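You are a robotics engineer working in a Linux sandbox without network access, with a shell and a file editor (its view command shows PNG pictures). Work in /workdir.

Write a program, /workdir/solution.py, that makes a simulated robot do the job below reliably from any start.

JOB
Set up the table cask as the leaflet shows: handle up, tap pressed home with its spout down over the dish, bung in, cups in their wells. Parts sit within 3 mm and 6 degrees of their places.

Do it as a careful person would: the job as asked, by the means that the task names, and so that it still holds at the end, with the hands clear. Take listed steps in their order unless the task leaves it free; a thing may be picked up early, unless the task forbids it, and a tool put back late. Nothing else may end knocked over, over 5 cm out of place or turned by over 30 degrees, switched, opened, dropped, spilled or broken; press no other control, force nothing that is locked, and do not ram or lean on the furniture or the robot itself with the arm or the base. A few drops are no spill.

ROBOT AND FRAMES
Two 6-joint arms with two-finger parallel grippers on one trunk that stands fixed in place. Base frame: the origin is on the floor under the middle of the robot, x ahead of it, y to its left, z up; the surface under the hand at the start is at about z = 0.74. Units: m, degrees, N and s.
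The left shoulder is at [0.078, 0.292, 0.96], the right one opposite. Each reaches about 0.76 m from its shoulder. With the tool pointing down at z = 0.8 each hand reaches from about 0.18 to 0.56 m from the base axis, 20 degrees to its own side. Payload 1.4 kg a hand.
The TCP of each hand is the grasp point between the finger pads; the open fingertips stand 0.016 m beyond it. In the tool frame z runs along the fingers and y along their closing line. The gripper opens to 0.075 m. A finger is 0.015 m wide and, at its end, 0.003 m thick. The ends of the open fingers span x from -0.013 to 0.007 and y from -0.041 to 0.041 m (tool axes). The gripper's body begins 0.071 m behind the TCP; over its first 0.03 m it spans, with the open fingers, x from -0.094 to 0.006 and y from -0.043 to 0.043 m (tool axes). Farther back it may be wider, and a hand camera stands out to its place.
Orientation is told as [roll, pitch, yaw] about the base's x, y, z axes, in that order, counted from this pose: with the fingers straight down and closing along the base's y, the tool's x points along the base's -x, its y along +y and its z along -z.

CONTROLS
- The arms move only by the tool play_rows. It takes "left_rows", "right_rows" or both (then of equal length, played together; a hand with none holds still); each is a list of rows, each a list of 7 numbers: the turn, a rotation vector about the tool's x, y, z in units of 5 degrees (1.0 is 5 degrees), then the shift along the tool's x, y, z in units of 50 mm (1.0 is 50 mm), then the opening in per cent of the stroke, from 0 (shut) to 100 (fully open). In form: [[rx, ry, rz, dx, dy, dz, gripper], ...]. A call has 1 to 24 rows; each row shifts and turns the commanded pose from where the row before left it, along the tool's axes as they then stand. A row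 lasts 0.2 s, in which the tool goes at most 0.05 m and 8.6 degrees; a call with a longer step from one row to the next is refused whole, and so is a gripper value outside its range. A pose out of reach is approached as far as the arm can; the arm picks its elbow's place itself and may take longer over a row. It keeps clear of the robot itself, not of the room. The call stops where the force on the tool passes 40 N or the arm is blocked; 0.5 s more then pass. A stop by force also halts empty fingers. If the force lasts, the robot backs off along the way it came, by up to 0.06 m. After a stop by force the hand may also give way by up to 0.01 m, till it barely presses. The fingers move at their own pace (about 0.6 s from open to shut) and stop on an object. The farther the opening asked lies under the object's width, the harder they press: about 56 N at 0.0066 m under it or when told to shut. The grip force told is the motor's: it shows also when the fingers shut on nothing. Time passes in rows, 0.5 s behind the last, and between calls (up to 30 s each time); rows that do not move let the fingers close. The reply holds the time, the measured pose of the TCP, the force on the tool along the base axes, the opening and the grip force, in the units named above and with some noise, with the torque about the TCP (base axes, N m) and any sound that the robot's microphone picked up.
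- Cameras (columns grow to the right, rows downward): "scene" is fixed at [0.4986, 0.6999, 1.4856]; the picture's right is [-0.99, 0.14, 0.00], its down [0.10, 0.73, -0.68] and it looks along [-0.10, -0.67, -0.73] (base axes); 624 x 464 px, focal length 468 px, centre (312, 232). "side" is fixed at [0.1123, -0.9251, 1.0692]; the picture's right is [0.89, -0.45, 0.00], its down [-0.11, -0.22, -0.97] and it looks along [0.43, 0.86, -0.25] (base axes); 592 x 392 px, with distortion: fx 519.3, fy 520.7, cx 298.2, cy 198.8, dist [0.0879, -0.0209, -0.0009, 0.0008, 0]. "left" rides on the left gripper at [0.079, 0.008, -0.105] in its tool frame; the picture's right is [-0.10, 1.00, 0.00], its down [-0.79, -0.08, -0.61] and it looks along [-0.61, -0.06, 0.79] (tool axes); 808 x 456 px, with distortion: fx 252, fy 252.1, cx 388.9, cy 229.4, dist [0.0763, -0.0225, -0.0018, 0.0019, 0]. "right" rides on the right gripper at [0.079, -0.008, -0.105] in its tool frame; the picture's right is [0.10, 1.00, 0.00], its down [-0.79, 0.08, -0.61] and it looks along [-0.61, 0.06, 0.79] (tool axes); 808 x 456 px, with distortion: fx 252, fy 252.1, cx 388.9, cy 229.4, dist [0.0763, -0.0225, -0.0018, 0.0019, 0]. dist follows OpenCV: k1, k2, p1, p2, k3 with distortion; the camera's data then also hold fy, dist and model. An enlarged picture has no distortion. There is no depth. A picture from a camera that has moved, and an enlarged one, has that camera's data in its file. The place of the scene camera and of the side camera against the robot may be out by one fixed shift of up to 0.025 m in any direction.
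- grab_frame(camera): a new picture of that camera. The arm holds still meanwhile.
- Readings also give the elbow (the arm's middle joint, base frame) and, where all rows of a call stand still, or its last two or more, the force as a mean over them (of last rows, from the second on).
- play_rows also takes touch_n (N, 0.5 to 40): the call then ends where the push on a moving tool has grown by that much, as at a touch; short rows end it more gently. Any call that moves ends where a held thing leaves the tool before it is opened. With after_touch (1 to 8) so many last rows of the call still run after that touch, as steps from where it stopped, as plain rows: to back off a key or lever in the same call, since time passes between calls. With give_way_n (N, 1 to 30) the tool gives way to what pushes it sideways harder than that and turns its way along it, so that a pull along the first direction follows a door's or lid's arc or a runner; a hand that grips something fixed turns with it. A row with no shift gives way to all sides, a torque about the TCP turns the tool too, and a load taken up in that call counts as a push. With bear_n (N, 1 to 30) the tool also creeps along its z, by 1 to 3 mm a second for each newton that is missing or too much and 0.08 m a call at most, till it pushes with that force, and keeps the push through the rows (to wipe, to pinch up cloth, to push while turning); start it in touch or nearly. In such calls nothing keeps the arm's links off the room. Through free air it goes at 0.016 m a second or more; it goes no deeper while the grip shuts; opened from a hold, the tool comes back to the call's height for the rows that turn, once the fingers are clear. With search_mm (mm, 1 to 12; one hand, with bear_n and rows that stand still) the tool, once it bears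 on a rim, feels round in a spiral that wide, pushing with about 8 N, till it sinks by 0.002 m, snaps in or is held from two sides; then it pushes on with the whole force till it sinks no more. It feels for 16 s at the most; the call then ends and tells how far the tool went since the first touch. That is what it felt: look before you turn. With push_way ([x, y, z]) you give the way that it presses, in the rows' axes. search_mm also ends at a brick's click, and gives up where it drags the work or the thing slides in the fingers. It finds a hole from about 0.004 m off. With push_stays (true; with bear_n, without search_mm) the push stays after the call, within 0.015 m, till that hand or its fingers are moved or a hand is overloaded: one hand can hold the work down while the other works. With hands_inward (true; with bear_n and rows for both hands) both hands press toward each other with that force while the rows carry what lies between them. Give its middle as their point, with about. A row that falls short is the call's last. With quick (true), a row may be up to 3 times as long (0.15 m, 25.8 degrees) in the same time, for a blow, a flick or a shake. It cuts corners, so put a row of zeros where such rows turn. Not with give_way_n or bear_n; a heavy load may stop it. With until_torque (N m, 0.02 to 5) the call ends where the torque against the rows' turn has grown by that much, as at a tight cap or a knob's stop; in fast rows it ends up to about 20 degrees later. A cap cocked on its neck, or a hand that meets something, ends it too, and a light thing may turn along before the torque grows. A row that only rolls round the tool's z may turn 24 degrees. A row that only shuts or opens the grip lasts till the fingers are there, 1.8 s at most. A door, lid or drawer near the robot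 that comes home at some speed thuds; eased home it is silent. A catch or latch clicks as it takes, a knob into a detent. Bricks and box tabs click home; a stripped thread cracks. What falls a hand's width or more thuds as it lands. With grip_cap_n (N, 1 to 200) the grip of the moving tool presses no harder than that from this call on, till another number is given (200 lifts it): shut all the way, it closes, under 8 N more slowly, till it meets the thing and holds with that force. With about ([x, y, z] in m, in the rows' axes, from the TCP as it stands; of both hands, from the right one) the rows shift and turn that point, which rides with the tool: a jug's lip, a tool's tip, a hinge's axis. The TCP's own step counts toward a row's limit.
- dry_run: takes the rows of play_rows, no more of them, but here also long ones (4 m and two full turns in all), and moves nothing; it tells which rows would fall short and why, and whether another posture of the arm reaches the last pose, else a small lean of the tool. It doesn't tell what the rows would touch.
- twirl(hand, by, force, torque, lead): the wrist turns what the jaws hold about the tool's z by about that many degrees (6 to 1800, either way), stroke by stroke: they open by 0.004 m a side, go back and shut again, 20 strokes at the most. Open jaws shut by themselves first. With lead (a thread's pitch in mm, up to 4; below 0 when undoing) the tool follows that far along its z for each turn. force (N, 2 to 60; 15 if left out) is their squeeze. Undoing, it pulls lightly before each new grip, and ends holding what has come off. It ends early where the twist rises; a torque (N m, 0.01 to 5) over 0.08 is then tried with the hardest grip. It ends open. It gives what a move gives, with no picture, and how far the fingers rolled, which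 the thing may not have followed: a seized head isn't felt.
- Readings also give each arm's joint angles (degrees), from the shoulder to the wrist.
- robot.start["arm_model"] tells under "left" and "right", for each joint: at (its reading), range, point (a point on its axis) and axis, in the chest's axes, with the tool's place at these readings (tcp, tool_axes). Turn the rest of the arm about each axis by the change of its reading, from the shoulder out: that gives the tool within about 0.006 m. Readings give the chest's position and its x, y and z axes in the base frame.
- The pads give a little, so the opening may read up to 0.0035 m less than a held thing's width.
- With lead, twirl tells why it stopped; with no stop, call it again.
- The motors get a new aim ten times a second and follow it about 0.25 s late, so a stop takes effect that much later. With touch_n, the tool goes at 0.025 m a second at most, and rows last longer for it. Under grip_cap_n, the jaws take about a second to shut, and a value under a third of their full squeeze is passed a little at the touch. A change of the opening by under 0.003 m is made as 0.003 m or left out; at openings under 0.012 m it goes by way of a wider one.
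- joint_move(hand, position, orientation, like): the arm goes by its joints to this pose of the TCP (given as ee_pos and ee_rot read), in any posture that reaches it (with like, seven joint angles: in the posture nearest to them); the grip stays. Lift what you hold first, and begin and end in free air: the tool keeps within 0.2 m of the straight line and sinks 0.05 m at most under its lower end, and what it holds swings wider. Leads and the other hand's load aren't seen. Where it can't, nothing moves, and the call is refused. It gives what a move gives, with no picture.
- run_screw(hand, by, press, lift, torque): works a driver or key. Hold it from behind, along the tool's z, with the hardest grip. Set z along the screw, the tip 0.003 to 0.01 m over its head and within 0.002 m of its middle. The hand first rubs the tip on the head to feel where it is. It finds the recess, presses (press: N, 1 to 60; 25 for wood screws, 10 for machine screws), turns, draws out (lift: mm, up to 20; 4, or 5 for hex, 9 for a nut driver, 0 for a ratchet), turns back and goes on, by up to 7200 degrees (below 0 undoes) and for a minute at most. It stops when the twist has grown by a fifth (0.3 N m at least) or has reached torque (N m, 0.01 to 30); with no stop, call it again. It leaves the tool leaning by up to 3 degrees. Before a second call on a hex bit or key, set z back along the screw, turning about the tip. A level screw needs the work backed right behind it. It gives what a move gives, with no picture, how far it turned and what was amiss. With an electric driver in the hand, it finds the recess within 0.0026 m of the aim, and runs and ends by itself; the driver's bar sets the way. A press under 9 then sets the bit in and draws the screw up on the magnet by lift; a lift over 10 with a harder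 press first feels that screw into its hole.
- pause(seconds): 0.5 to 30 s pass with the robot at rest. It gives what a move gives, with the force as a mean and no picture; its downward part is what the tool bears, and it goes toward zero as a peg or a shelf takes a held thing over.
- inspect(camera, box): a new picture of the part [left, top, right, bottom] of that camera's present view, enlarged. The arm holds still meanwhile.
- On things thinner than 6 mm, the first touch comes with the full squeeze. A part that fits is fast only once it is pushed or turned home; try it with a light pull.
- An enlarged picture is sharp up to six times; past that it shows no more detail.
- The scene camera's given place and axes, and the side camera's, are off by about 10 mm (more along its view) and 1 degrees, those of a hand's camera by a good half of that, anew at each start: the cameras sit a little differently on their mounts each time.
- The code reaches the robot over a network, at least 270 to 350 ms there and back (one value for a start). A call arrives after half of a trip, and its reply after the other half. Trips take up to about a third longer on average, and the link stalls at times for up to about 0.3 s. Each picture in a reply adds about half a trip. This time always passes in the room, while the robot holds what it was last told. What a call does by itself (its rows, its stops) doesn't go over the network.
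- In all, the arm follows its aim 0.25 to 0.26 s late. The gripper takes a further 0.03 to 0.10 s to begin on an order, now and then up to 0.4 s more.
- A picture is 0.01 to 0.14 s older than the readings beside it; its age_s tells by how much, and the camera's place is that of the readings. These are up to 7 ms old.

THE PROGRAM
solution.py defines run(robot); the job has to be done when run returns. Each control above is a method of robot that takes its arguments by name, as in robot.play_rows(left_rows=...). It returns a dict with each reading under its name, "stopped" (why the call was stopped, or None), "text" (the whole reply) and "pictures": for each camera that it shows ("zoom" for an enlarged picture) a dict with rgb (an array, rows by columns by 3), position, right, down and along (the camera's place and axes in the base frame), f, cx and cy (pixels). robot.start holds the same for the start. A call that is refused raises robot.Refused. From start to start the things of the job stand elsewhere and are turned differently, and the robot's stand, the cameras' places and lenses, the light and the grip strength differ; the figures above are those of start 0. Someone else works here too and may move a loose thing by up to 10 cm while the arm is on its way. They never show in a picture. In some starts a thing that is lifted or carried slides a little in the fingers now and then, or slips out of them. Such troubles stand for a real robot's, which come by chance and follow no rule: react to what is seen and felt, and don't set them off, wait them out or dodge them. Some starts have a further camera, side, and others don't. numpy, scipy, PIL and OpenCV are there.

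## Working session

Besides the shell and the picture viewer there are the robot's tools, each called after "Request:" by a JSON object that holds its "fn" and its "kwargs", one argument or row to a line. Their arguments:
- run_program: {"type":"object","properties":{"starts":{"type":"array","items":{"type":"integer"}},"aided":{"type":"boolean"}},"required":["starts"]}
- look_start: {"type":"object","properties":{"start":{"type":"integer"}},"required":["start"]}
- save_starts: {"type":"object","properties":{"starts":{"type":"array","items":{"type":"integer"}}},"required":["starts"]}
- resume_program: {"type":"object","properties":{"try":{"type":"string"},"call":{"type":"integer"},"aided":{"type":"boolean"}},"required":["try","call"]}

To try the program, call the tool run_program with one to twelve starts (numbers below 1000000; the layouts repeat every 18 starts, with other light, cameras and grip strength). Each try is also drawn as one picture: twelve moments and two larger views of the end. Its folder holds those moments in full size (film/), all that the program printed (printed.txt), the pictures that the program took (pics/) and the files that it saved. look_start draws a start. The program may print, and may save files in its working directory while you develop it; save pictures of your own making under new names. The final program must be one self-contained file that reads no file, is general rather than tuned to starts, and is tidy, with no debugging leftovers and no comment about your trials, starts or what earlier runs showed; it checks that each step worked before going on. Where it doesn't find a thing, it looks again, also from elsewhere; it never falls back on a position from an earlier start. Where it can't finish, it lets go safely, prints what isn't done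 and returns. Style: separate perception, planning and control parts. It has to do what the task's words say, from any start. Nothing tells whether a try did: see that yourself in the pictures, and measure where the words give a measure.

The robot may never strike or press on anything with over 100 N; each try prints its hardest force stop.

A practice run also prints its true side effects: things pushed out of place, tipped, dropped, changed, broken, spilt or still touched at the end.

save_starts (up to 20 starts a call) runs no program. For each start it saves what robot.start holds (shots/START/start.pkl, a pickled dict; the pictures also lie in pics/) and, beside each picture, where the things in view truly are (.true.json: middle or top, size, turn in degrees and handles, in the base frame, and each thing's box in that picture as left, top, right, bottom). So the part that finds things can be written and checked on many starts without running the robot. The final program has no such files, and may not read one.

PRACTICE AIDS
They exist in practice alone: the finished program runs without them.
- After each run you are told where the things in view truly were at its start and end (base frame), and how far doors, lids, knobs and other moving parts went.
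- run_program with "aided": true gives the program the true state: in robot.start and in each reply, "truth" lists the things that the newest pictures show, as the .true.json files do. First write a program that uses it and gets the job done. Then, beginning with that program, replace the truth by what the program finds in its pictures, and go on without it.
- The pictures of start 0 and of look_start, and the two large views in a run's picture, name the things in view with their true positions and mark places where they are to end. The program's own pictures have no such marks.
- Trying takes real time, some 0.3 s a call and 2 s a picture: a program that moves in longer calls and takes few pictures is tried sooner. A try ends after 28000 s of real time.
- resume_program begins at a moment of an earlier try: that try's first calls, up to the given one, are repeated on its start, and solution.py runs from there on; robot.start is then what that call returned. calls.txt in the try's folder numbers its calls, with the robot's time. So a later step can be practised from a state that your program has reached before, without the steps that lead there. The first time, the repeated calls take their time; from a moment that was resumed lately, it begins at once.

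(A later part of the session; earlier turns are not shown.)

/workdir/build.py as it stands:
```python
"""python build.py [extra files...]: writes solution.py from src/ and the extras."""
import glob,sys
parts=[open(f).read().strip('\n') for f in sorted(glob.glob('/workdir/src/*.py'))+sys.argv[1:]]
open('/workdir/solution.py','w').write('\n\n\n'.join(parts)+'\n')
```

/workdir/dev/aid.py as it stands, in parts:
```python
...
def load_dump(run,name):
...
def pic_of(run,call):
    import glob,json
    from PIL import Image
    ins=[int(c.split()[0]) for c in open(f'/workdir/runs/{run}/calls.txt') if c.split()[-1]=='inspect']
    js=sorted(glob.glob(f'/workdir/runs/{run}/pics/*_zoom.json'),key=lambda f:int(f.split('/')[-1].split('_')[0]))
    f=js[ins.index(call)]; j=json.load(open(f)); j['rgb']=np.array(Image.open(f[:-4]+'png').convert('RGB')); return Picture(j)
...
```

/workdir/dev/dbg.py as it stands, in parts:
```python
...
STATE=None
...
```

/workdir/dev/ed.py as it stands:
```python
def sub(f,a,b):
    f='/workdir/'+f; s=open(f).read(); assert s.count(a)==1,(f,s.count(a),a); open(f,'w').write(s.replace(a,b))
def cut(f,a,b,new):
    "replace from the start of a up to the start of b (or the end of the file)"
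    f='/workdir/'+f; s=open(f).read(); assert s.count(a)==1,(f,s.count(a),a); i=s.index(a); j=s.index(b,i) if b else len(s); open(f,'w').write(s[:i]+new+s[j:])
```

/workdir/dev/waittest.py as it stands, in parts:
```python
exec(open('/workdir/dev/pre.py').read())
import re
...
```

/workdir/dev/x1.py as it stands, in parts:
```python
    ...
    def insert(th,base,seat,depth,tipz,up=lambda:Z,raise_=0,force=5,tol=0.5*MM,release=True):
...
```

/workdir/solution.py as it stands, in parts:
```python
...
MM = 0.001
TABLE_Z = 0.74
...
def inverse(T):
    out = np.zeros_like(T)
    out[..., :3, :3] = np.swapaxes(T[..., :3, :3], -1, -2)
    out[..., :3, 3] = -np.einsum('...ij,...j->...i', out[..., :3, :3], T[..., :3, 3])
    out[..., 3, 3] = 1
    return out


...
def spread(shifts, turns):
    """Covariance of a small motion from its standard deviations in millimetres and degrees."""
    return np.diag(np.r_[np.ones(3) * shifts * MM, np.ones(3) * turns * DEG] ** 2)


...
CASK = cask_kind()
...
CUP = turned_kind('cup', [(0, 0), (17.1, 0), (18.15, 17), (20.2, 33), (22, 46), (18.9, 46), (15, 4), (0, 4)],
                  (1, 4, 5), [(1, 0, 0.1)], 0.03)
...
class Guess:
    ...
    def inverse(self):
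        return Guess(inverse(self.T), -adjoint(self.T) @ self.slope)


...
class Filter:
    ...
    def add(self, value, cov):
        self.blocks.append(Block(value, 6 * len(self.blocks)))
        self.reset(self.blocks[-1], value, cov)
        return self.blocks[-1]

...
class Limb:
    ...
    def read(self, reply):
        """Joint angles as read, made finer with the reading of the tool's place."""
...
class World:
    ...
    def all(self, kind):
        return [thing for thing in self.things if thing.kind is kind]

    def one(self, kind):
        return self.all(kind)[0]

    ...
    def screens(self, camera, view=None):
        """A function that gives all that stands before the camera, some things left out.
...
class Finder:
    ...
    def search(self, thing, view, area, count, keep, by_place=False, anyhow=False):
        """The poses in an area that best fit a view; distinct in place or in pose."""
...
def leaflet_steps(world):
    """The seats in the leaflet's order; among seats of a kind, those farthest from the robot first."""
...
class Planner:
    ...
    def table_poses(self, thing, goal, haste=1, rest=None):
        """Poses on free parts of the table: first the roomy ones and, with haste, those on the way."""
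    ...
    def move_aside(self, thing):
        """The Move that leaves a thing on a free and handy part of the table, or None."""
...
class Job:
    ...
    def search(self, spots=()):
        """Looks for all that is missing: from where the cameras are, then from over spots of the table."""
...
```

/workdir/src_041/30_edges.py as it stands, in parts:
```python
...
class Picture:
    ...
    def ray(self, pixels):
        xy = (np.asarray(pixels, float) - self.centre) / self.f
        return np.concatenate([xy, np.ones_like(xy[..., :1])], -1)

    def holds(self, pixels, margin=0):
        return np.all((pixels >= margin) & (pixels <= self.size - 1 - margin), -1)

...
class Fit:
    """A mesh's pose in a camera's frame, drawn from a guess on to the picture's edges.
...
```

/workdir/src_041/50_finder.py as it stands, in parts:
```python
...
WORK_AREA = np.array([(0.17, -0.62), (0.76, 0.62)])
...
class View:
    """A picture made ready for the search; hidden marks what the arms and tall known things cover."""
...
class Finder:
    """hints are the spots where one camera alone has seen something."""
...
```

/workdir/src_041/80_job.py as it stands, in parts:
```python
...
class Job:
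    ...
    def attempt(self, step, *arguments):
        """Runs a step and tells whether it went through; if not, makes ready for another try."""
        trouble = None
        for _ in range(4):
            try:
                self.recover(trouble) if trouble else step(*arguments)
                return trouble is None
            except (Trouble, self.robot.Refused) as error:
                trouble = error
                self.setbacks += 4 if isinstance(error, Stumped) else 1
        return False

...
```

```bash
cd /workdir; cat src/62_grasps.py | sed -n 1,330p; grep -n "JOINT_LOW\|JOINT_HIGH\|^TRUNK" -A1 src/20_robot.py | head -20; sed -n 201,224p src/40_world.py
```

```text
# ======================================================================================
# Planning: grasps, and the moves that bring a thing to its seat
# ======================================================================================

JAW_ROOM = 8 * MM
BACK_OFF = 50 * MM
LIFT = 36 * MM


class Grasps:
    """Ways to hold a thing: poses of the tool in the thing's frame, widths of the jaws, costs,
    and the torques that they bear well."""

    def __init__(self, tools, widths, costs, holds):
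        self.tools, self.widths = np.asarray(tools), np.asarray(widths)
        self.costs, self.holds = (np.broadcast_to(a, self.widths.shape) for a in (costs, holds))
        self.openings = np.minimum(self.widths + 2 * JAW_ROOM, STROKE)

    def __add__(self, other):
        return Grasps(*(np.concatenate([a, b]) for a, b in zip(self.arrays(), other.arrays())))

    def __getitem__(self, index):
        return Grasps(*(a[index] for a in self.arrays()))

    def arrays(self):
        return self.tools, self.widths, self.costs, self.holds


def pinches(kind, point, across, widths, depth, best, cost, hold=0.2):
    """Grasps that close along across on a point, which lies depth beyond the TCP.

    All lengths are in millimetres. best is the direction that the fingers should rather point in.
    A grasp costs more if a small miss would bring the fingers onto another part of the thing.
    """
    tilts = np.arange(-180, 180, 9) * DEG
    pad = at(min(0, 0.45 * depth - 5), 0, depth)
    flips = spin(Z, np.array([0] if kind.round else [0, np.pi]))
    square = frame(best - across * (across @ best), across, np.array(point) * MM)
    tools = (square @ spin(Y, tilts)[:, None] @ flips @ inverse(pad)).reshape(-1, 4, 4)
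    gap = body_gap(kind.solids, np.eye(4))
    found = np.full(len(tools), np.nan)
    for width in np.arange(widths[-1], widths[0] - 0.1, -1) * MM:
        found[hand_gap(gap, tools, width) > -0.6 * MM] = width
    costs = cost + 0.5 * np.repeat(tilts, len(flips)) ** 2
    grasps = Grasps(tools, found, costs, hold)[np.isfinite(found)]
    snags = -np.min([hand_gap(gap, grasps.tools @ at(*miss), grasps.widths)
                     for miss in ((2.5, 0, 0), (-2.5, 0, 0), (0, 0, 2))], 0)
    grasps.costs = grasps.costs + np.maximum(snags / MM - 0.9, 0)
    return grasps[hand_gap(gap, grasps.tools, grasps.openings) > 1.6 * MM]


def about_z(degrees):
    return turn(Z * degrees * DEG) @ X


@functools.cache
def cask_holds():
    """Grasps by which a hand holds the seated cask against the tap."""
    rows = [((0, y, 32), turn(Y * a * DEG) @ X, [24], 11, -Y, (y - 56) / 5)
            for y in (57, 59, 61) for a in range(0, 180, 15)]
    rows += [((0, 82, z), about_z(a), [15.6], 4, turn(Z * a * DEG) @ -Y, 5 + abs(a) / 30 + (z - 78) / 10)
             for z in (78, 86) for a in (-45, -30, -15, 0, 15, 30, 45)]
    return functools.reduce(Grasps.__add__, (pinches(CASK, *row) for row in rows))


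@functools.cache
def rolled_cask_grasps():
    """Grasps from beside the handle, for a cask that has rolled over."""
    rows = [((0, 82, 84), about_z(a), [15.6], 9, turn(Z * a * DEG) @ -Y, abs(a) / 25)
            for a in (*range(-120, -44, 15), *range(45, 121, 15))]
    return functools.reduce(Grasps.__add__, (pinches(CASK, *row) for row in rows))


@functools.cache
def tow_grasps(kind):
    """Grasps by which a hand slides the plinth, or the rack by one of its saddles."""
    if kind is SADDLE:
        rows = [((x, 0, z), turn(X * a * DEG) @ Y, [12, 22], 7, -Z, abs(a) / 3 + x / 50)
                for x, z in ((0, 36), (26, 44)) for a in range(-20, 21, 5)]
        return functools.reduce(Grasps.__add__, (pinches(SADDLE, *row) for row in rows))
    walls = [((np.sign(x) * 123, y), X, 1) for x, y in CUP_WELLS] + [((0, -103.7), Y, 0)]
    tools = [at(*point, PLINTH_TOP - 7.5) @ frame(-Z, side * across) @ spin(Y, tilt * DEG) @ at(-1, 0, -15)
             for point, across, _ in walls for side in (1, -1) for tilt in (-20, -10, 0, 10, 20)]
    return Grasps(tools, np.full(len(tools), 13.5 * MM), np.repeat([wall[2] for wall in walls], 10), 1)


def off_the_key(grasps):
    """The tap's grasps, those on its barrel dearer where a miss would shut the jaws on the key's ends."""
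    key = body_gap(TAP.solids[-1:], np.eye(4))
    room = np.min([hand_gap(key, grasps.tools @ at(x, 0, 1), grasps.widths) for x in np.linspace(-3, 3, 5)], 0)
    on_barrel = abs(grasps.widths - 18 * MM) < 1 * MM
    return Grasps(grasps.tools, grasps.widths, grasps.costs + on_barrel * np.maximum(2 - 0.7 * room / MM, 0),
                  grasps.holds)


@functools.cache
def grasps_of(kind):
    rows = {
        SADDLE: [((x, 0, z), Y, [12], depth, -Z, cost) for x, z, depth, cost in (
            (0, 33, 4, 0), (26, 41, 4, 0.3), (41, 58, 4, 0.8), (45, 65, 9, 1.5))]
        + [((0, 0, 17), Z, [54], depth, Y, cost) for depth, cost in ((10, 3), (13, 4.5))],
        CASK: [((0, 82, z), about_z(a), [15.6], 4, turn(Z * a * DEG) @ -(Y + Z), abs(a) / 40 + (z - 80) / 40)
               for z in (82, 92, 102) for a in (-30, -15, 0, 15, 30)]
        + [((0, -20, z), about_z(a), [24], 11, -Z, (z - 146) / 3 + 3 * about_z(a)[0] ** 2, 0.05)
           for z in (146, 147.5, 149) for a in range(0, 180, 15)],
        TAP: [((0, 0, z), about_z(a), [18], depth, -Z, depth / 8)
              for z in (10, 13) for depth in (7, 9.5) for a in (30, 45, 60, 80, 100, 120, 135, 150)]
        + [((0, y, 34), about_z(a), [18], depth, -Z, abs(a) / 30 - y / 8)
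           for y, depth in ((0, 6), (0, 9), (-3, 8)) for a in (-30, -15, 0, 15, 30)]
        + [((x, 19, 28), Z, [4.3], 11, -Y, 0.5) for x in (-8, 0, 8)]
        + [((0, 0, 37), about_z(a), [18], 11, -Z, 3) for a in (80, 100)]
        + [((0, -0.6, 28), about_z(a), [47, 49], 11, -Z, 14) for a in (80, 90, 100)]
        + [((0, 0, 14.5), Z, [51], 9, -Y, 1.5)],
        DISH: [((0, 0, 18), X, [48], 10, -Z, 0), ((0, 0, 11), X, [48], 7, -Z, 0.5)],
        CUP: [((0, 0, z), X, [40, 45], depth, -Z, cost) for z, depth, cost in ((40, 3, 0), (42, 8, 0.3), (43, 11, 1.5))],
        BUNG: [((0, 0, z), X, [22], depth, -Z, cost) for z, depth, cost in ((23, 9, 0), (24.5, 11, 1))]
        + [((0, 0, 5), X, [12.5], 11, Z, 1)],
    }[kind]
    grasps = functools.reduce(Grasps.__add__, (pinches(kind, *row) for row in rows))
    return off_the_key(grasps) if kind is TAP else grasps


def clear_of(grasps, thing, riders):
    """The grasps of a thing that keep off what it bears."""
    for rider in riders:
        gap = body_gap(rider.kind.solids, inverse(thing.T) @ rider.T)
        grasps = grasps[hand_gap(gap, grasps.tools, grasps.openings) > 3 * MM]
    return grasps


def jostling(grasps, held):
    """For each of the grasps, the cost of taking it while the other hand has the one grasp held."""
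    fingers = body_gap(finger_solids(round(held.widths / MM), round(held.openings / MM)), held.tools)
    centres, radii = ARM_BALLS[6][:, :3], ARM_BALLS[6][:, 3] + ARM_ROOM
    apart = norm(apply(grasps.tools, centres)[:, :, None] - apply(held.tools, centres)) - radii[:, None] - radii
    gaps = np.minimum(hand_gap(fingers, grasps.tools, grasps.openings), apart.min((1, 2)))
    return np.where(gaps > 1.2 * MM, 8 * MM / np.maximum(gaps, 1.2 * MM), 50)


def askew(space, thing, grasps, rng, count=20000):
    """The grasps, turned a little, that best fit into an arm's space; each round varies the best of the last.

    The thing turns to suit as the jaws shut.
    """
    kind, grasps = thing.kind, grasps[rng.integers(len(grasps.costs), size=count)]
    square = thing.T @ kind.same[rng.integers(len(kind.same), size=count)] @ grasps.tools @ shift(PAD)
    changes = rng.uniform(-1, 1, (count, 4)) * rng.uniform(0.2, 1, (count, 4))
    for jolt in (0.4, 0.25, 0.12, 0):
        leans = turn(changes[:, :3] * 28 * DEG)
        tools = shift(abs(changes[:, 3:]) * 1.5 * MM * Z) @ square @ pose(leans) @ shift(-PAD)
        off = np.arccos(leans[:, 1, 1]) / (24 * DEG)
        turned = Grasps(inverse(thing.T) @ tools, grasps.widths + 5 * MM * off, grasps.costs + 1 + 8 * off, grasps.holds)
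        q = space.limb.solve(tools)
        margins = space.limb.margin(q)
        k = np.flatnonzero((margins > -4 * DEG) & (tools[:, 2, 2] < -0.2))
        gaps = np.minimum(space.clearance(q[k], turned.openings[k]),
                          hand_gap(body_gap(kind.solids, thing.T), tools[k], turned.openings[k]))
        lack = np.maximum(2 - gaps / MM, 0) + 2 * np.maximum(0.5 - margins[k] / DEG, 0)
        k = k[np.argsort(turned.costs[k] + effort(q[k], np.maximum(margins[k], 0), gaps) + 3 * lack)]
        k = k[distinct(tools[k], np.eye(3) * 0.1, (0.5 + 3 * jolt) * 10 * MM, 40)]
        if not jolt or not len(k):
            return turned[k]
        k = np.repeat(k, 50)
        grasps, square, changes = grasps[k], square[k], changes[k]
        jolts = jolt * rng.normal(size=changes.shape) * (np.arange(len(k)) % 50 > 0)[:, None]
        changes = np.clip(changes + jolts, -1, 1)


def effort(q, margins, gaps):
    """The cost of working at joint angles so near to their limits and to other things."""
    return (10 / (1 + margins / (2 * DEG)) + 0.4 * np.sum(q[:, 3:] ** 2 * [0.3, 1, 0.3], 1)
            + 8 * MM / np.maximum(gaps, 1.2 * MM))


def tips_over(kind, T, grasp):
    """Whether this is the upright cask held by its handle, which would swing in the jaws if lifted."""
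    return (kind is CASK and T[2, 2] > 0.9) & (grasp[..., 1, 3] > 45 * MM)


def dangles(kind, T, grasp):
    """Whether this is the cask held by its tap boss, which bears it only while it hangs upright."""
    return (kind is CASK and T[2, 2] < 0.9) & (grasp[..., 1, 3] < 10 * MM)


def tipping_poses():
    """Poses, from its upright one, of the cask that is tipped over on the table and then lifted."""
    turns = at(0, 0, 70) @ spin(X, np.linspace(9, 72, 8) * DEG) @ at(0, 0, -70)
    poses = shift(np.outer(2 * MM - apply(turns, CASK.points)[..., 2].min(1), Z)) @ turns
    return np.r_[poses, [shift(Z * LIFT) @ poses[-1]]]


TIPPING = tipping_poses()


def rate(space, tools, openings, costs, least=1.2 * MM, own_gap=None):
    """The costs, raised to those of having the tool at these poses with more than the least gaps."""
    costs, openings, least = (np.array(np.broadcast_to(a, len(tools)), float) for a in (costs, openings, least))
    k = np.flatnonzero(np.isfinite(costs))
    q = space.limb.solve(tools[k])
    margins = space.limb.margin(q)
    costs[k[margins <= 0]] = np.inf
    k, q, margins = k[margins > 0], q[margins > 0], margins[margins > 0]
    if len(k):
        gaps = space.clearance(q, openings[k])
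        if own_gap:
            gaps = np.minimum(gaps, hand_gap(own_gap, tools[k], openings[k]))
        costs[k] = np.maximum(costs[k], np.where(gaps > least[k], effort(q, margins, gaps), np.inf))
    return costs


class Stations:
    """For each grasp, the best way for one arm to take or leave a thing at the pose T.

    The thing comes and goes along up. The open hand comes and goes along ways. costs are infinite
    where there is no way. held is the grasp that the arm has already, which may come closer to things.
    """

    def __init__(self, space, kind, T, grasps, up=Z, held=None, lift=LIFT):
        def each(values):
            return np.tile(values, len(kind.same))

        count = len(grasps.costs)
        tools = ((T @ kind.same)[:, None] @ grasps.tools).reshape(-1, 4, 4)
        openings, widths = each(grasps.openings), each(grasps.widths)
        least = each(np.where(np.arange(count) == held, -0.5 * MM, 1.2 * MM))
        costs = rate(space, tools, openings, each(np.where(dangles(kind, T, grasps.tools), np.inf, 0)), least)
        for share in (1, 0.5):
            costs = rate(space, shift(up * lift * share) @ tools, widths, costs, least)
        levers = norm((apply(T, kind.middle) - tools[:, :3, 3])[:, :2])
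        tipped = each(tips_over(kind, T, grasps.tools))
        if tipped.any():
            if space.solid_gap(T @ TIPPING[2::2], kind.points).min() < 6 * MM:
                costs[tipped] = np.inf
            for tilted in T @ TIPPING[2::2]:
                costs[tipped] = rate(space, tilted @ grasps.tools[tipped], widths[tipped], costs[tipped], least[tipped])
            levers[tipped] = 0
        ways = np.zeros((len(tools), 3))
        best = np.full(len(tools), np.inf)
        for rise in (0, 1, 9):
            way = unit(rise * Z - tools[:, :3, 2])
            tried = np.where(costs + 0.1 * rise ** 0.5 < best - 0.2, costs + 0.1 * rise ** 0.5, np.inf)
            for share in (1, 0.5, 0.25):
                tried = rate(space, shift(way * BACK_OFF * share) @ tools, openings, tried, least,
                             body_gap(kind.solids, T))
            ways[tried < best], best = way[tried < best], np.minimum(tried, best)
        best += (levers * kind.mass * norm(GRAVITY) / each(grasps.holds)) ** 2
        pick = best.reshape(-1, count).argmin(0) * count + np.arange(count)
        self.tools, self.ways, self.costs = tools[pick], ways[pick], best[pick]
10:JOINT_LOW = np.array([-140, -86, 19, -87, -82, -117]) * DEG
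11:JOINT_HIGH = np.array([140, 116, 173, 87, 82, 117]) * DEG
12-LINK_MASSES = [(1, 1.24, (0, 0, 0.13)), (2, 0.85, (-0.054, 0, 0.12)), (3, 0.46, (0, 0, 0.054)),
--
116:TRUNK = Kind('trunk', SLAB, [box((-90, -460, 780), (180, 460, 866)), rod((0, 0, 800), (0, 0, 1700), 45, 12)]
117-             + [rod((60, y, 800), (60, y, 890), 55, 12) for y in (-300, 300)])
    def margin(self, q):
        """How far the joints are from their limits; below zero where q can't be reached.

        The last degrees of the elbow count less, since they add so little reach. The wrist has to
        keep off the first joint's axis.
        """
        _, off, reserve = self.stretch(q)
        reserve = 4.3 * (reserve - np.maximum(off, -0.3 * off))
        q = q - self.zero.value
        pitches = np.cumsum(q[..., 1:4], -1)
        out = np.sin(pitches) @ JOINT_STEPS[2:5, 2] + np.cos(pitches) @ JOINT_STEPS[2:5, 0]
        limits = np.minimum(q + np.minimum(self.zero.value, 0) - JOINT_LOW,
                            JOINT_HIGH - q - np.maximum(self.zero.value, 0)).min(-1)
        return np.nan_to_num(np.min([limits, reserve, 5 * (out - 50 * MM)], 0), nan=-1)

    def reach(self, tools, point=np.zeros(3)):
        """Joint angles for tool poses, which lean a little about a point where they have to."""
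        tools = tools[..., None, :, :] @ shift(point) @ LEANS @ shift(-point)
        q = self.solve(tools)
        for _ in range(2):
            q = self.solve(shift(np.nan_to_num(self.shortfall(q))) @ tools)
        first = np.argmax(self.margin(q) > 0, -1)
        return np.take_along_axis(q, first[..., None, None], -2)[..., 0, :]
```

```bash
cd /workdir; python build.py; cat > dev/tidy.py <<'E'
import ast,re,collections
src=open('/workdir/solution.py').read(); tree=ast.parse(src)
words=collections.Counter(re.findall(r'[A-Za-z_]\w*',src))
names=set()
for n in ast.walk(tree):
    if isinstance(n,(ast.FunctionDef,ast.ClassDef)): names.add(n.name)
    if isinstance(n,ast.Name) and isinstance(n.ctx,ast.Store): names.add(n.id)
    if isinstance(n,ast.Attribute) and isinstance(n.ctx,ast.Store): names.add(n.attr)
    if isinstance(n,ast.arg): names.add(n.arg)
    if isinstance(n,(ast.Import,ast.ImportFrom)): names|={a.asname or a.name for a in n.names}
print('once:',sorted(x for x in names if words[x]==1))
for f in ast.walk(tree):
    if isinstance(f,ast.FunctionDef):
        st={n.id for n in ast.walk(f) if isinstance(n,ast.Name) and isinstance(n.ctx,ast.Store)}|{a.arg for a in f.args.args}
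        ld={n.id for n in ast.walk(f) if isinstance(n,ast.Name) and isinstance(n.ctx,ast.Load)}
        u=st-ld-{'self','_'}
        if u: print('unused in',f.name,f.lineno,u)
for i,l in enumerate(src.split('\n'),1):
    if len(l)>120: print('long',i,len(l))
    if re.search(r'\b(trial|debug|TODO|truth|aided|open\(|pickle|start \d|earlier run)',l) or 'print(' in l: print(i,l.strip()[:130])
print(len(src.split('\n')),'lines')
E
python dev/tidy.py; sed -n 1,40p solution.py; grep -n "^# [A-Z]" solution.py
```

```text
once: ['__array_ufunc__', '__getitem__', '__len__', '__matmul__', 'ray', 'support']
long 1969 121
long 2006 121
long 2338 125
3601 return print('Not done: the plinth is nowhere to be seen.')
3614 print('Not in place: ' + ', '.join(undone) if undone else 'The cask is set up.')
3619 lines
"""Set up the table cask as its leaflet shows: saddles, dish, cask, tap, bung, cups.

Parts of this file: geometry, the robot's model, perception, planning, control, the job.
Poses are 4 x 4 matrices; lengths are in metres and angles in radians.
"""
import contextlib
import functools
import itertools

import cv2
import numpy as np
from scipy.sparse.csgraph import dijkstra
from scipy.spatial import ConvexHull
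from scipy.spatial.distance import cdist
from scipy.spatial.transform import Rotation

DEG = np.pi / 180
MM = 0.001
TABLE_Z = 0.74
X, Y, Z = np.eye(3)


# ======================================================================================
# Geometry
# ======================================================================================

def unit(v):
    v = np.asarray(v, float)
    return v / np.maximum(np.linalg.norm(v, axis=-1, keepdims=True), 1e-12)


def norm(v):
    return np.linalg.norm(v, axis=-1)


def turn(vector):
    """Rotation matrix of a rotation vector, or a stack of them."""
    vector = np.array(vector, float)
    return Rotation.from_rotvec(vector.reshape(-1, 3)).as_matrix().reshape(vector.shape + (3,))

24:# Geometry
275:# The kit: shapes of its parts (in millimetres) and where the leaflet puts them
418:# The robot's model
481:# A finger's sections in the tool's frame: z, its x range, its y range beyond half the opening.
514:# Balls (x, y, z, radius) that cover the arm, for each of its frames.
540:# Perception: fitting a mesh to the edges in one picture
800:# Perception: one Kalman filter for where the cameras, the hands and the things truly are
1219:# Perception: measuring things that are about where they are thought to be
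1396:# Perception: finding things anywhere on the table
1674:# Planning: free space and routes through it
1856:# Planning: grasps, and the moves that bring a thing to its seat
2657:# Control: moving a soft arm along true joint angles
2967:# Control: taking, carrying, seating and leaving things
3331:# The job
```

```bash
cd /workdir; grep -n "def ray" -B2 -A10 src/*.py; grep -n "def support" -B2 -A8 src/*.py; grep -n "\.ray(\|\.support(" dev/*.py | head; for n in 1969 2006 2338; do sed -n ${n}p solution.py; done
```

```text
src/30_edges.py-25-        return points[..., :2] / np.maximum(points[..., 2:], 1e-4) * self.f + self.centre
src/30_edges.py-26-
src/30_edges.py:27:    def ray(self, pixels):
src/30_edges.py-28-        xy = (np.asarray(pixels, float) - self.centre) / self.f
src/30_edges.py-29-        return np.concatenate([xy, np.ones_like(xy[..., :1])], -1)
src/30_edges.py-30-
src/30_edges.py-31-    def holds(self, pixels, margin=0):
src/30_edges.py-32-        return np.all((pixels >= margin) & (pixels <= self.size - 1 - margin), -1)
src/30_edges.py-33-
src/30_edges.py-34-    def smooth(self, sigma):
src/30_edges.py-35-        """Blurred picture on a scale that gives edges in the shade their due weight."""
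src/30_edges.py-36-        if sigma not in self.levels:
src/30_edges.py-37-            blurred = cv2.GaussianBlur(self.rgb.astype(np.float32), (0, 0), sigma)
        CUP: [((0, 0, z), X, [40, 45], depth, -Z, cost) for z, depth, cost in ((40, 3, 0), (42, 8, 0.3), (43, 11, 1.5))],
        turned = Grasps(inverse(thing.T) @ tools, grasps.widths + 5 * MM * off, grasps.costs + 1 + 8 * off, grasps.holds)
        spots = np.c_[self.rng.uniform((0.22 + 0.7 * kind.radius, -side), (0.66, side), (count, 2)), np.full(count, TABLE_Z)]
```

```bash
cd /workdir; grep -n "support" solution.py; cat > /tmp/e.py <<'E'
import sys; sys.path.insert(0,'/workdir/dev')
from ed import *
cut('src/30_edges.py','    def ray(self','    def holds(self, pixels','')
sub('src/62_grasps.py','''        CUP: [((0, 0, z), X, [40, 45], depth, -Z, cost) for z, depth, cost in ((40, 3, 0), (42, 8, 0.3), (43, 11, 1.5))],
''','''        CUP: [((0, 0, z), X, [40, 45], depth, -Z, cost)
              for z, depth, cost in ((40, 3, 0), (42, 8, 0.3), (43, 11, 1.5))],
''')
sub('src/62_grasps.py','''grasps.widths + 5 * MM * off, grasps.costs + 1 + 8 * off, grasps.holds)
''','''grasps.widths + 5 * MM * off,
                        grasps.costs + 1 + 8 * off, grasps.holds)
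''')
sub('src/64_plan.py','''        spots = np.c_[self.rng.uniform((0.22 + 0.7 * kind.radius, -side), (0.66, side), (count, 2)), np.full(count, TABLE_Z)]
''','''        spots = self.rng.uniform((0.22 + 0.7 * kind.radius, -side, TABLE_Z), (0.66, side, TABLE_Z), (count, 3))
''')
E
python /tmp/e.py; grep -n "support" -B12 -A12 src/*.py | head -60
```

```text
782:        self.support = odds[k]
src/30_edges.py-230-            away = pose_twist(inverse(guess) @ self.T)
src/30_edges.py-231-            step = np.zeros(6)
src/30_edges.py-232-            for width in widths:
src/30_edges.py-233-                miss = offset - (J @ step)[:, None]
src/30_edges.py-234-                odds = strength * np.exp(-0.5 * (miss / (width * max(1, noise))) ** 2)
src/30_edges.py-235-                k = np.arange(len(J)), odds.argmax(1)
src/30_edges.py-236-                w = odds[k] / (odds[k] + 0.2) * trust
src/30_edges.py-237-                self.weight = (J.T * w) @ J
src/30_edges.py-238-                self.pull = (J.T * w) @ offset[k]
src/30_edges.py-239-                step = np.linalg.solve(self.weight + stiffness, self.pull - stiffness @ away)
src/30_edges.py-240-            self.T = self.T @ twist_pose(step)
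src/30_edges.py-241-            self.pull = self.pull - self.weight @ step
src/30_edges.py:242:        self.support = odds[k]
src/30_edges.py-243-        self.miss = offset[k] - J @ step
src/30_edges.py-244-        self.match = float(np.mean(odds[k] > 0.15))
src/30_edges.py-245-        self.surprise = float((away + step) @ stiffness @ (away + step))
src/30_edges.py-246-        self.merit = float(odds[k].mean()) - 0.004 * self.surprise
src/30_edges.py-247-
src/30_edges.py-248-
src/30_edges.py-249-def fit_mesh(mesh, picture, guess, cov, screen, rng):
src/30_edges.py-250-    """The best Fit near the guess, or None where too little of the mesh is in sight."""
src/30_edges.py-251-    outline = Outline(mesh, guess, picture, screen)
src/30_edges.py-252-    if len(outline) < 12:
src/30_edges.py-253-        return None
src/30_edges.py-254-    fits = [Fit(mesh, picture, guess, cov, screen, motion)
```

```bash
cd /workdir; grep -n "\.miss\b\|\.surprise\b\|\.support\b" src/*.py dev/dbg.py; python - <<'E'
import re,ast,collections
src=''.join(open(f).read() for f in sorted(__import__('glob').glob('/workdir/src/*.py')))
tree=ast.parse(src)
st=collections.Counter(n.attr for n in ast.walk(tree) if isinstance(n,ast.Attribute) and isinstance(n.ctx,ast.Store))
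ld=collections.Counter(n.attr for n in ast.walk(tree) if isinstance(n,ast.Attribute) and isinstance(n.ctx,ast.Load))
print('attrs never read',[a for a in st if not ld[a]])
names={n.id for n in ast.walk(tree) if isinstance(n,ast.Name) and isinstance(n.ctx,ast.Load)}
print('methods never used',[f.name for c in ast.walk(tree) if isinstance(c,ast.ClassDef) for f in c.body if isinstance(f,ast.FunctionDef) and not ld[f.name] and not f.name.startswith('__')])
print('functions never used',[f.name for f in tree.body if isinstance(f,(ast.FunctionDef,ast.ClassDef)) and f.name not in names])
print('constants never used',[t.id for a in tree.body if isinstance(a,ast.Assign) for x in a.targets for t in ast.walk(x) if isinstance(t,ast.Name) and t.id not in names])
E
```

```text
src/30_edges.py:242:        self.support = odds[k]
src/30_edges.py:243:        self.miss = offset[k] - J @ step
src/30_edges.py:245:        self.surprise = float((away + step) @ stiffness @ (away + step))
src/30_edges.py:246:        self.merit = float(odds[k].mean()) - 0.004 * self.surprise
attrs never read ['support', 'miss', 'part', 'camera']
methods never used []
functions never used ['run']
constants never used []
```

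```bash
cd /workdir; grep -n "self\.part\b\|self\.camera\b" -B3 -A3 src/*.py | cut -c1-170; grep -n "\.part\b\|\.camera\b" dev/dbg.py
```

```text
src/30_edges.py-119-            spacing = max(1.5, spacing * max(keep.sum() / count, 0.2))
src/30_edges.py-120-        self.share = keep.sum() / unhidden
src/30_edges.py-121-        self.length = keep.sum() * spacing
src/30_edges.py:122:        self.line, self.part = lines[k[keep]], part[keep]
src/30_edges.py-123-        self.rim = facing[self.line, 0] != facing[self.line, 1]
src/30_edges.py-124-        self.points = points[keep]
src/30_edges.py-125-        self.local = apply(inverse(T), self.points)
--
src/50_finder.py-43-    """A picture made ready for the search; hidden marks what the arms and tall known things cover."""
src/50_finder.py-44-
src/50_finder.py-45-    def __init__(self, world, camera, picture, sought):
src/50_finder.py:46:        self.camera, self.picture, self.C = camera, picture, inverse(camera.T)
src/50_finder.py-47-        self.hidden = np.zeros(picture.size[::-1], np.uint8)
src/50_finder.py-48-        shapes = [(thing.T, solid.corners) for thing in world.known() for solid in thing.kind.solids
src/50_finder.py-49-                  if not thing.goes_with(sought) and thing.kind not in (PLINTH, RACK)]
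```

```bash
cd /workdir; cat > /tmp/e.py <<'E'
import sys; sys.path.insert(0,'/workdir/dev')
from ed import *
sub('src/30_edges.py','''        self.support = odds[k]
        self.miss = offset[k] - J @ step
''','')
sub('src/30_edges.py','''        self.surprise = float((away + step) @ stiffness @ (away + step))
        self.merit = float(odds[k].mean()) - 0.004 * self.surprise
''','''        surprise = (away + step) @ stiffness @ (away + step)
        self.merit = float(odds[k].mean() - 0.004 * surprise)
''')
sub('src/30_edges.py','self.line, self.part = lines[k[keep]], part[keep]','self.line = lines[k[keep]]')
sub('src/50_finder.py','self.camera, self.picture, self.C = camera, picture, inverse(camera.T)','self.picture, self.C = picture, inverse(camera.T)')
sub('src/80_job.py','except (Trouble, self.robot.Refused) as error:','except (Trouble, self.robot.Refused, ValueError) as error:')
E
python /tmp/e.py; grep -n "surprise" dev/dbg.py; sed -n 101,102p dev/dbg.py; python build.py; python dev/tidy.py; python build.py dev/dbg.py; export OMP_NUM_THREADS=1; python dev/waittest.py 042_start94; cat > /tmp/a.py <<'E'
exec(open('/workdir/dev/pre.py').read())
w,d=load_dump('042_start103','w0856'); P=Planner(w); seats=leaflet_steps(w)
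c=w.all(CUP)[0]; print(P.table_poses(c,c.T).shape, P.move_aside(c).cost)
pic=pic_of('042_start103',444); cam=w.cameras[0]; F=Finder(w,None); v=View(w,cam,pic,c); print(len(F.search(c,v,WORK_AREA,3000,3)))
k=w.one(CASK); f=Fit(CASK.mesh,pic,inverse(cam.T)@k.T,spread((3,3,3),(1,1,1)),w.screens(cam)(k),np.zeros(6)); print(f.match,f.merit)
E
python /tmp/a.py; tail -2 solution.py | cut -c1-80; grep -c "^STATE=None" solution.py
```

```text
@wrap(Job,'recover')
def _(old,s,trouble): dump('t'); D.troubles=getattr(D,'troubles',0)+1; log('TROUBLE',trouble,'@',[f.name for f in traceback.extract_tb(trouble.__traceback__) if f.name not in('_','<lambda>')][-3:]); return old()
once: ['__array_ufunc__', '__getitem__', '__len__', '__matmul__']
3597 return print('Not done: the plinth is nowhere to be seen.')
3610 print('Not in place: ' + ', '.join(undone) if undone else 'The cask is set up.')
3615 lines
start94 right [ 0.4  -0.14  0.87] [ 24.   8. 134.  -5.  -1.  -1.] 0.2s | helper 5 nodes out 159 zmax 1.08 0s | tap 4 nodes out 0 zmax 0.95 0s
(1820, 4, 4) 6.181742935777578
3
0.8314606741573034 0.6572606617785955
@wrap(Hands,'roll')
def _(old,s,cask,limb,tools): log('ROLL',limb.name,cask.middle,cask.T[2,:3].roun
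1
```

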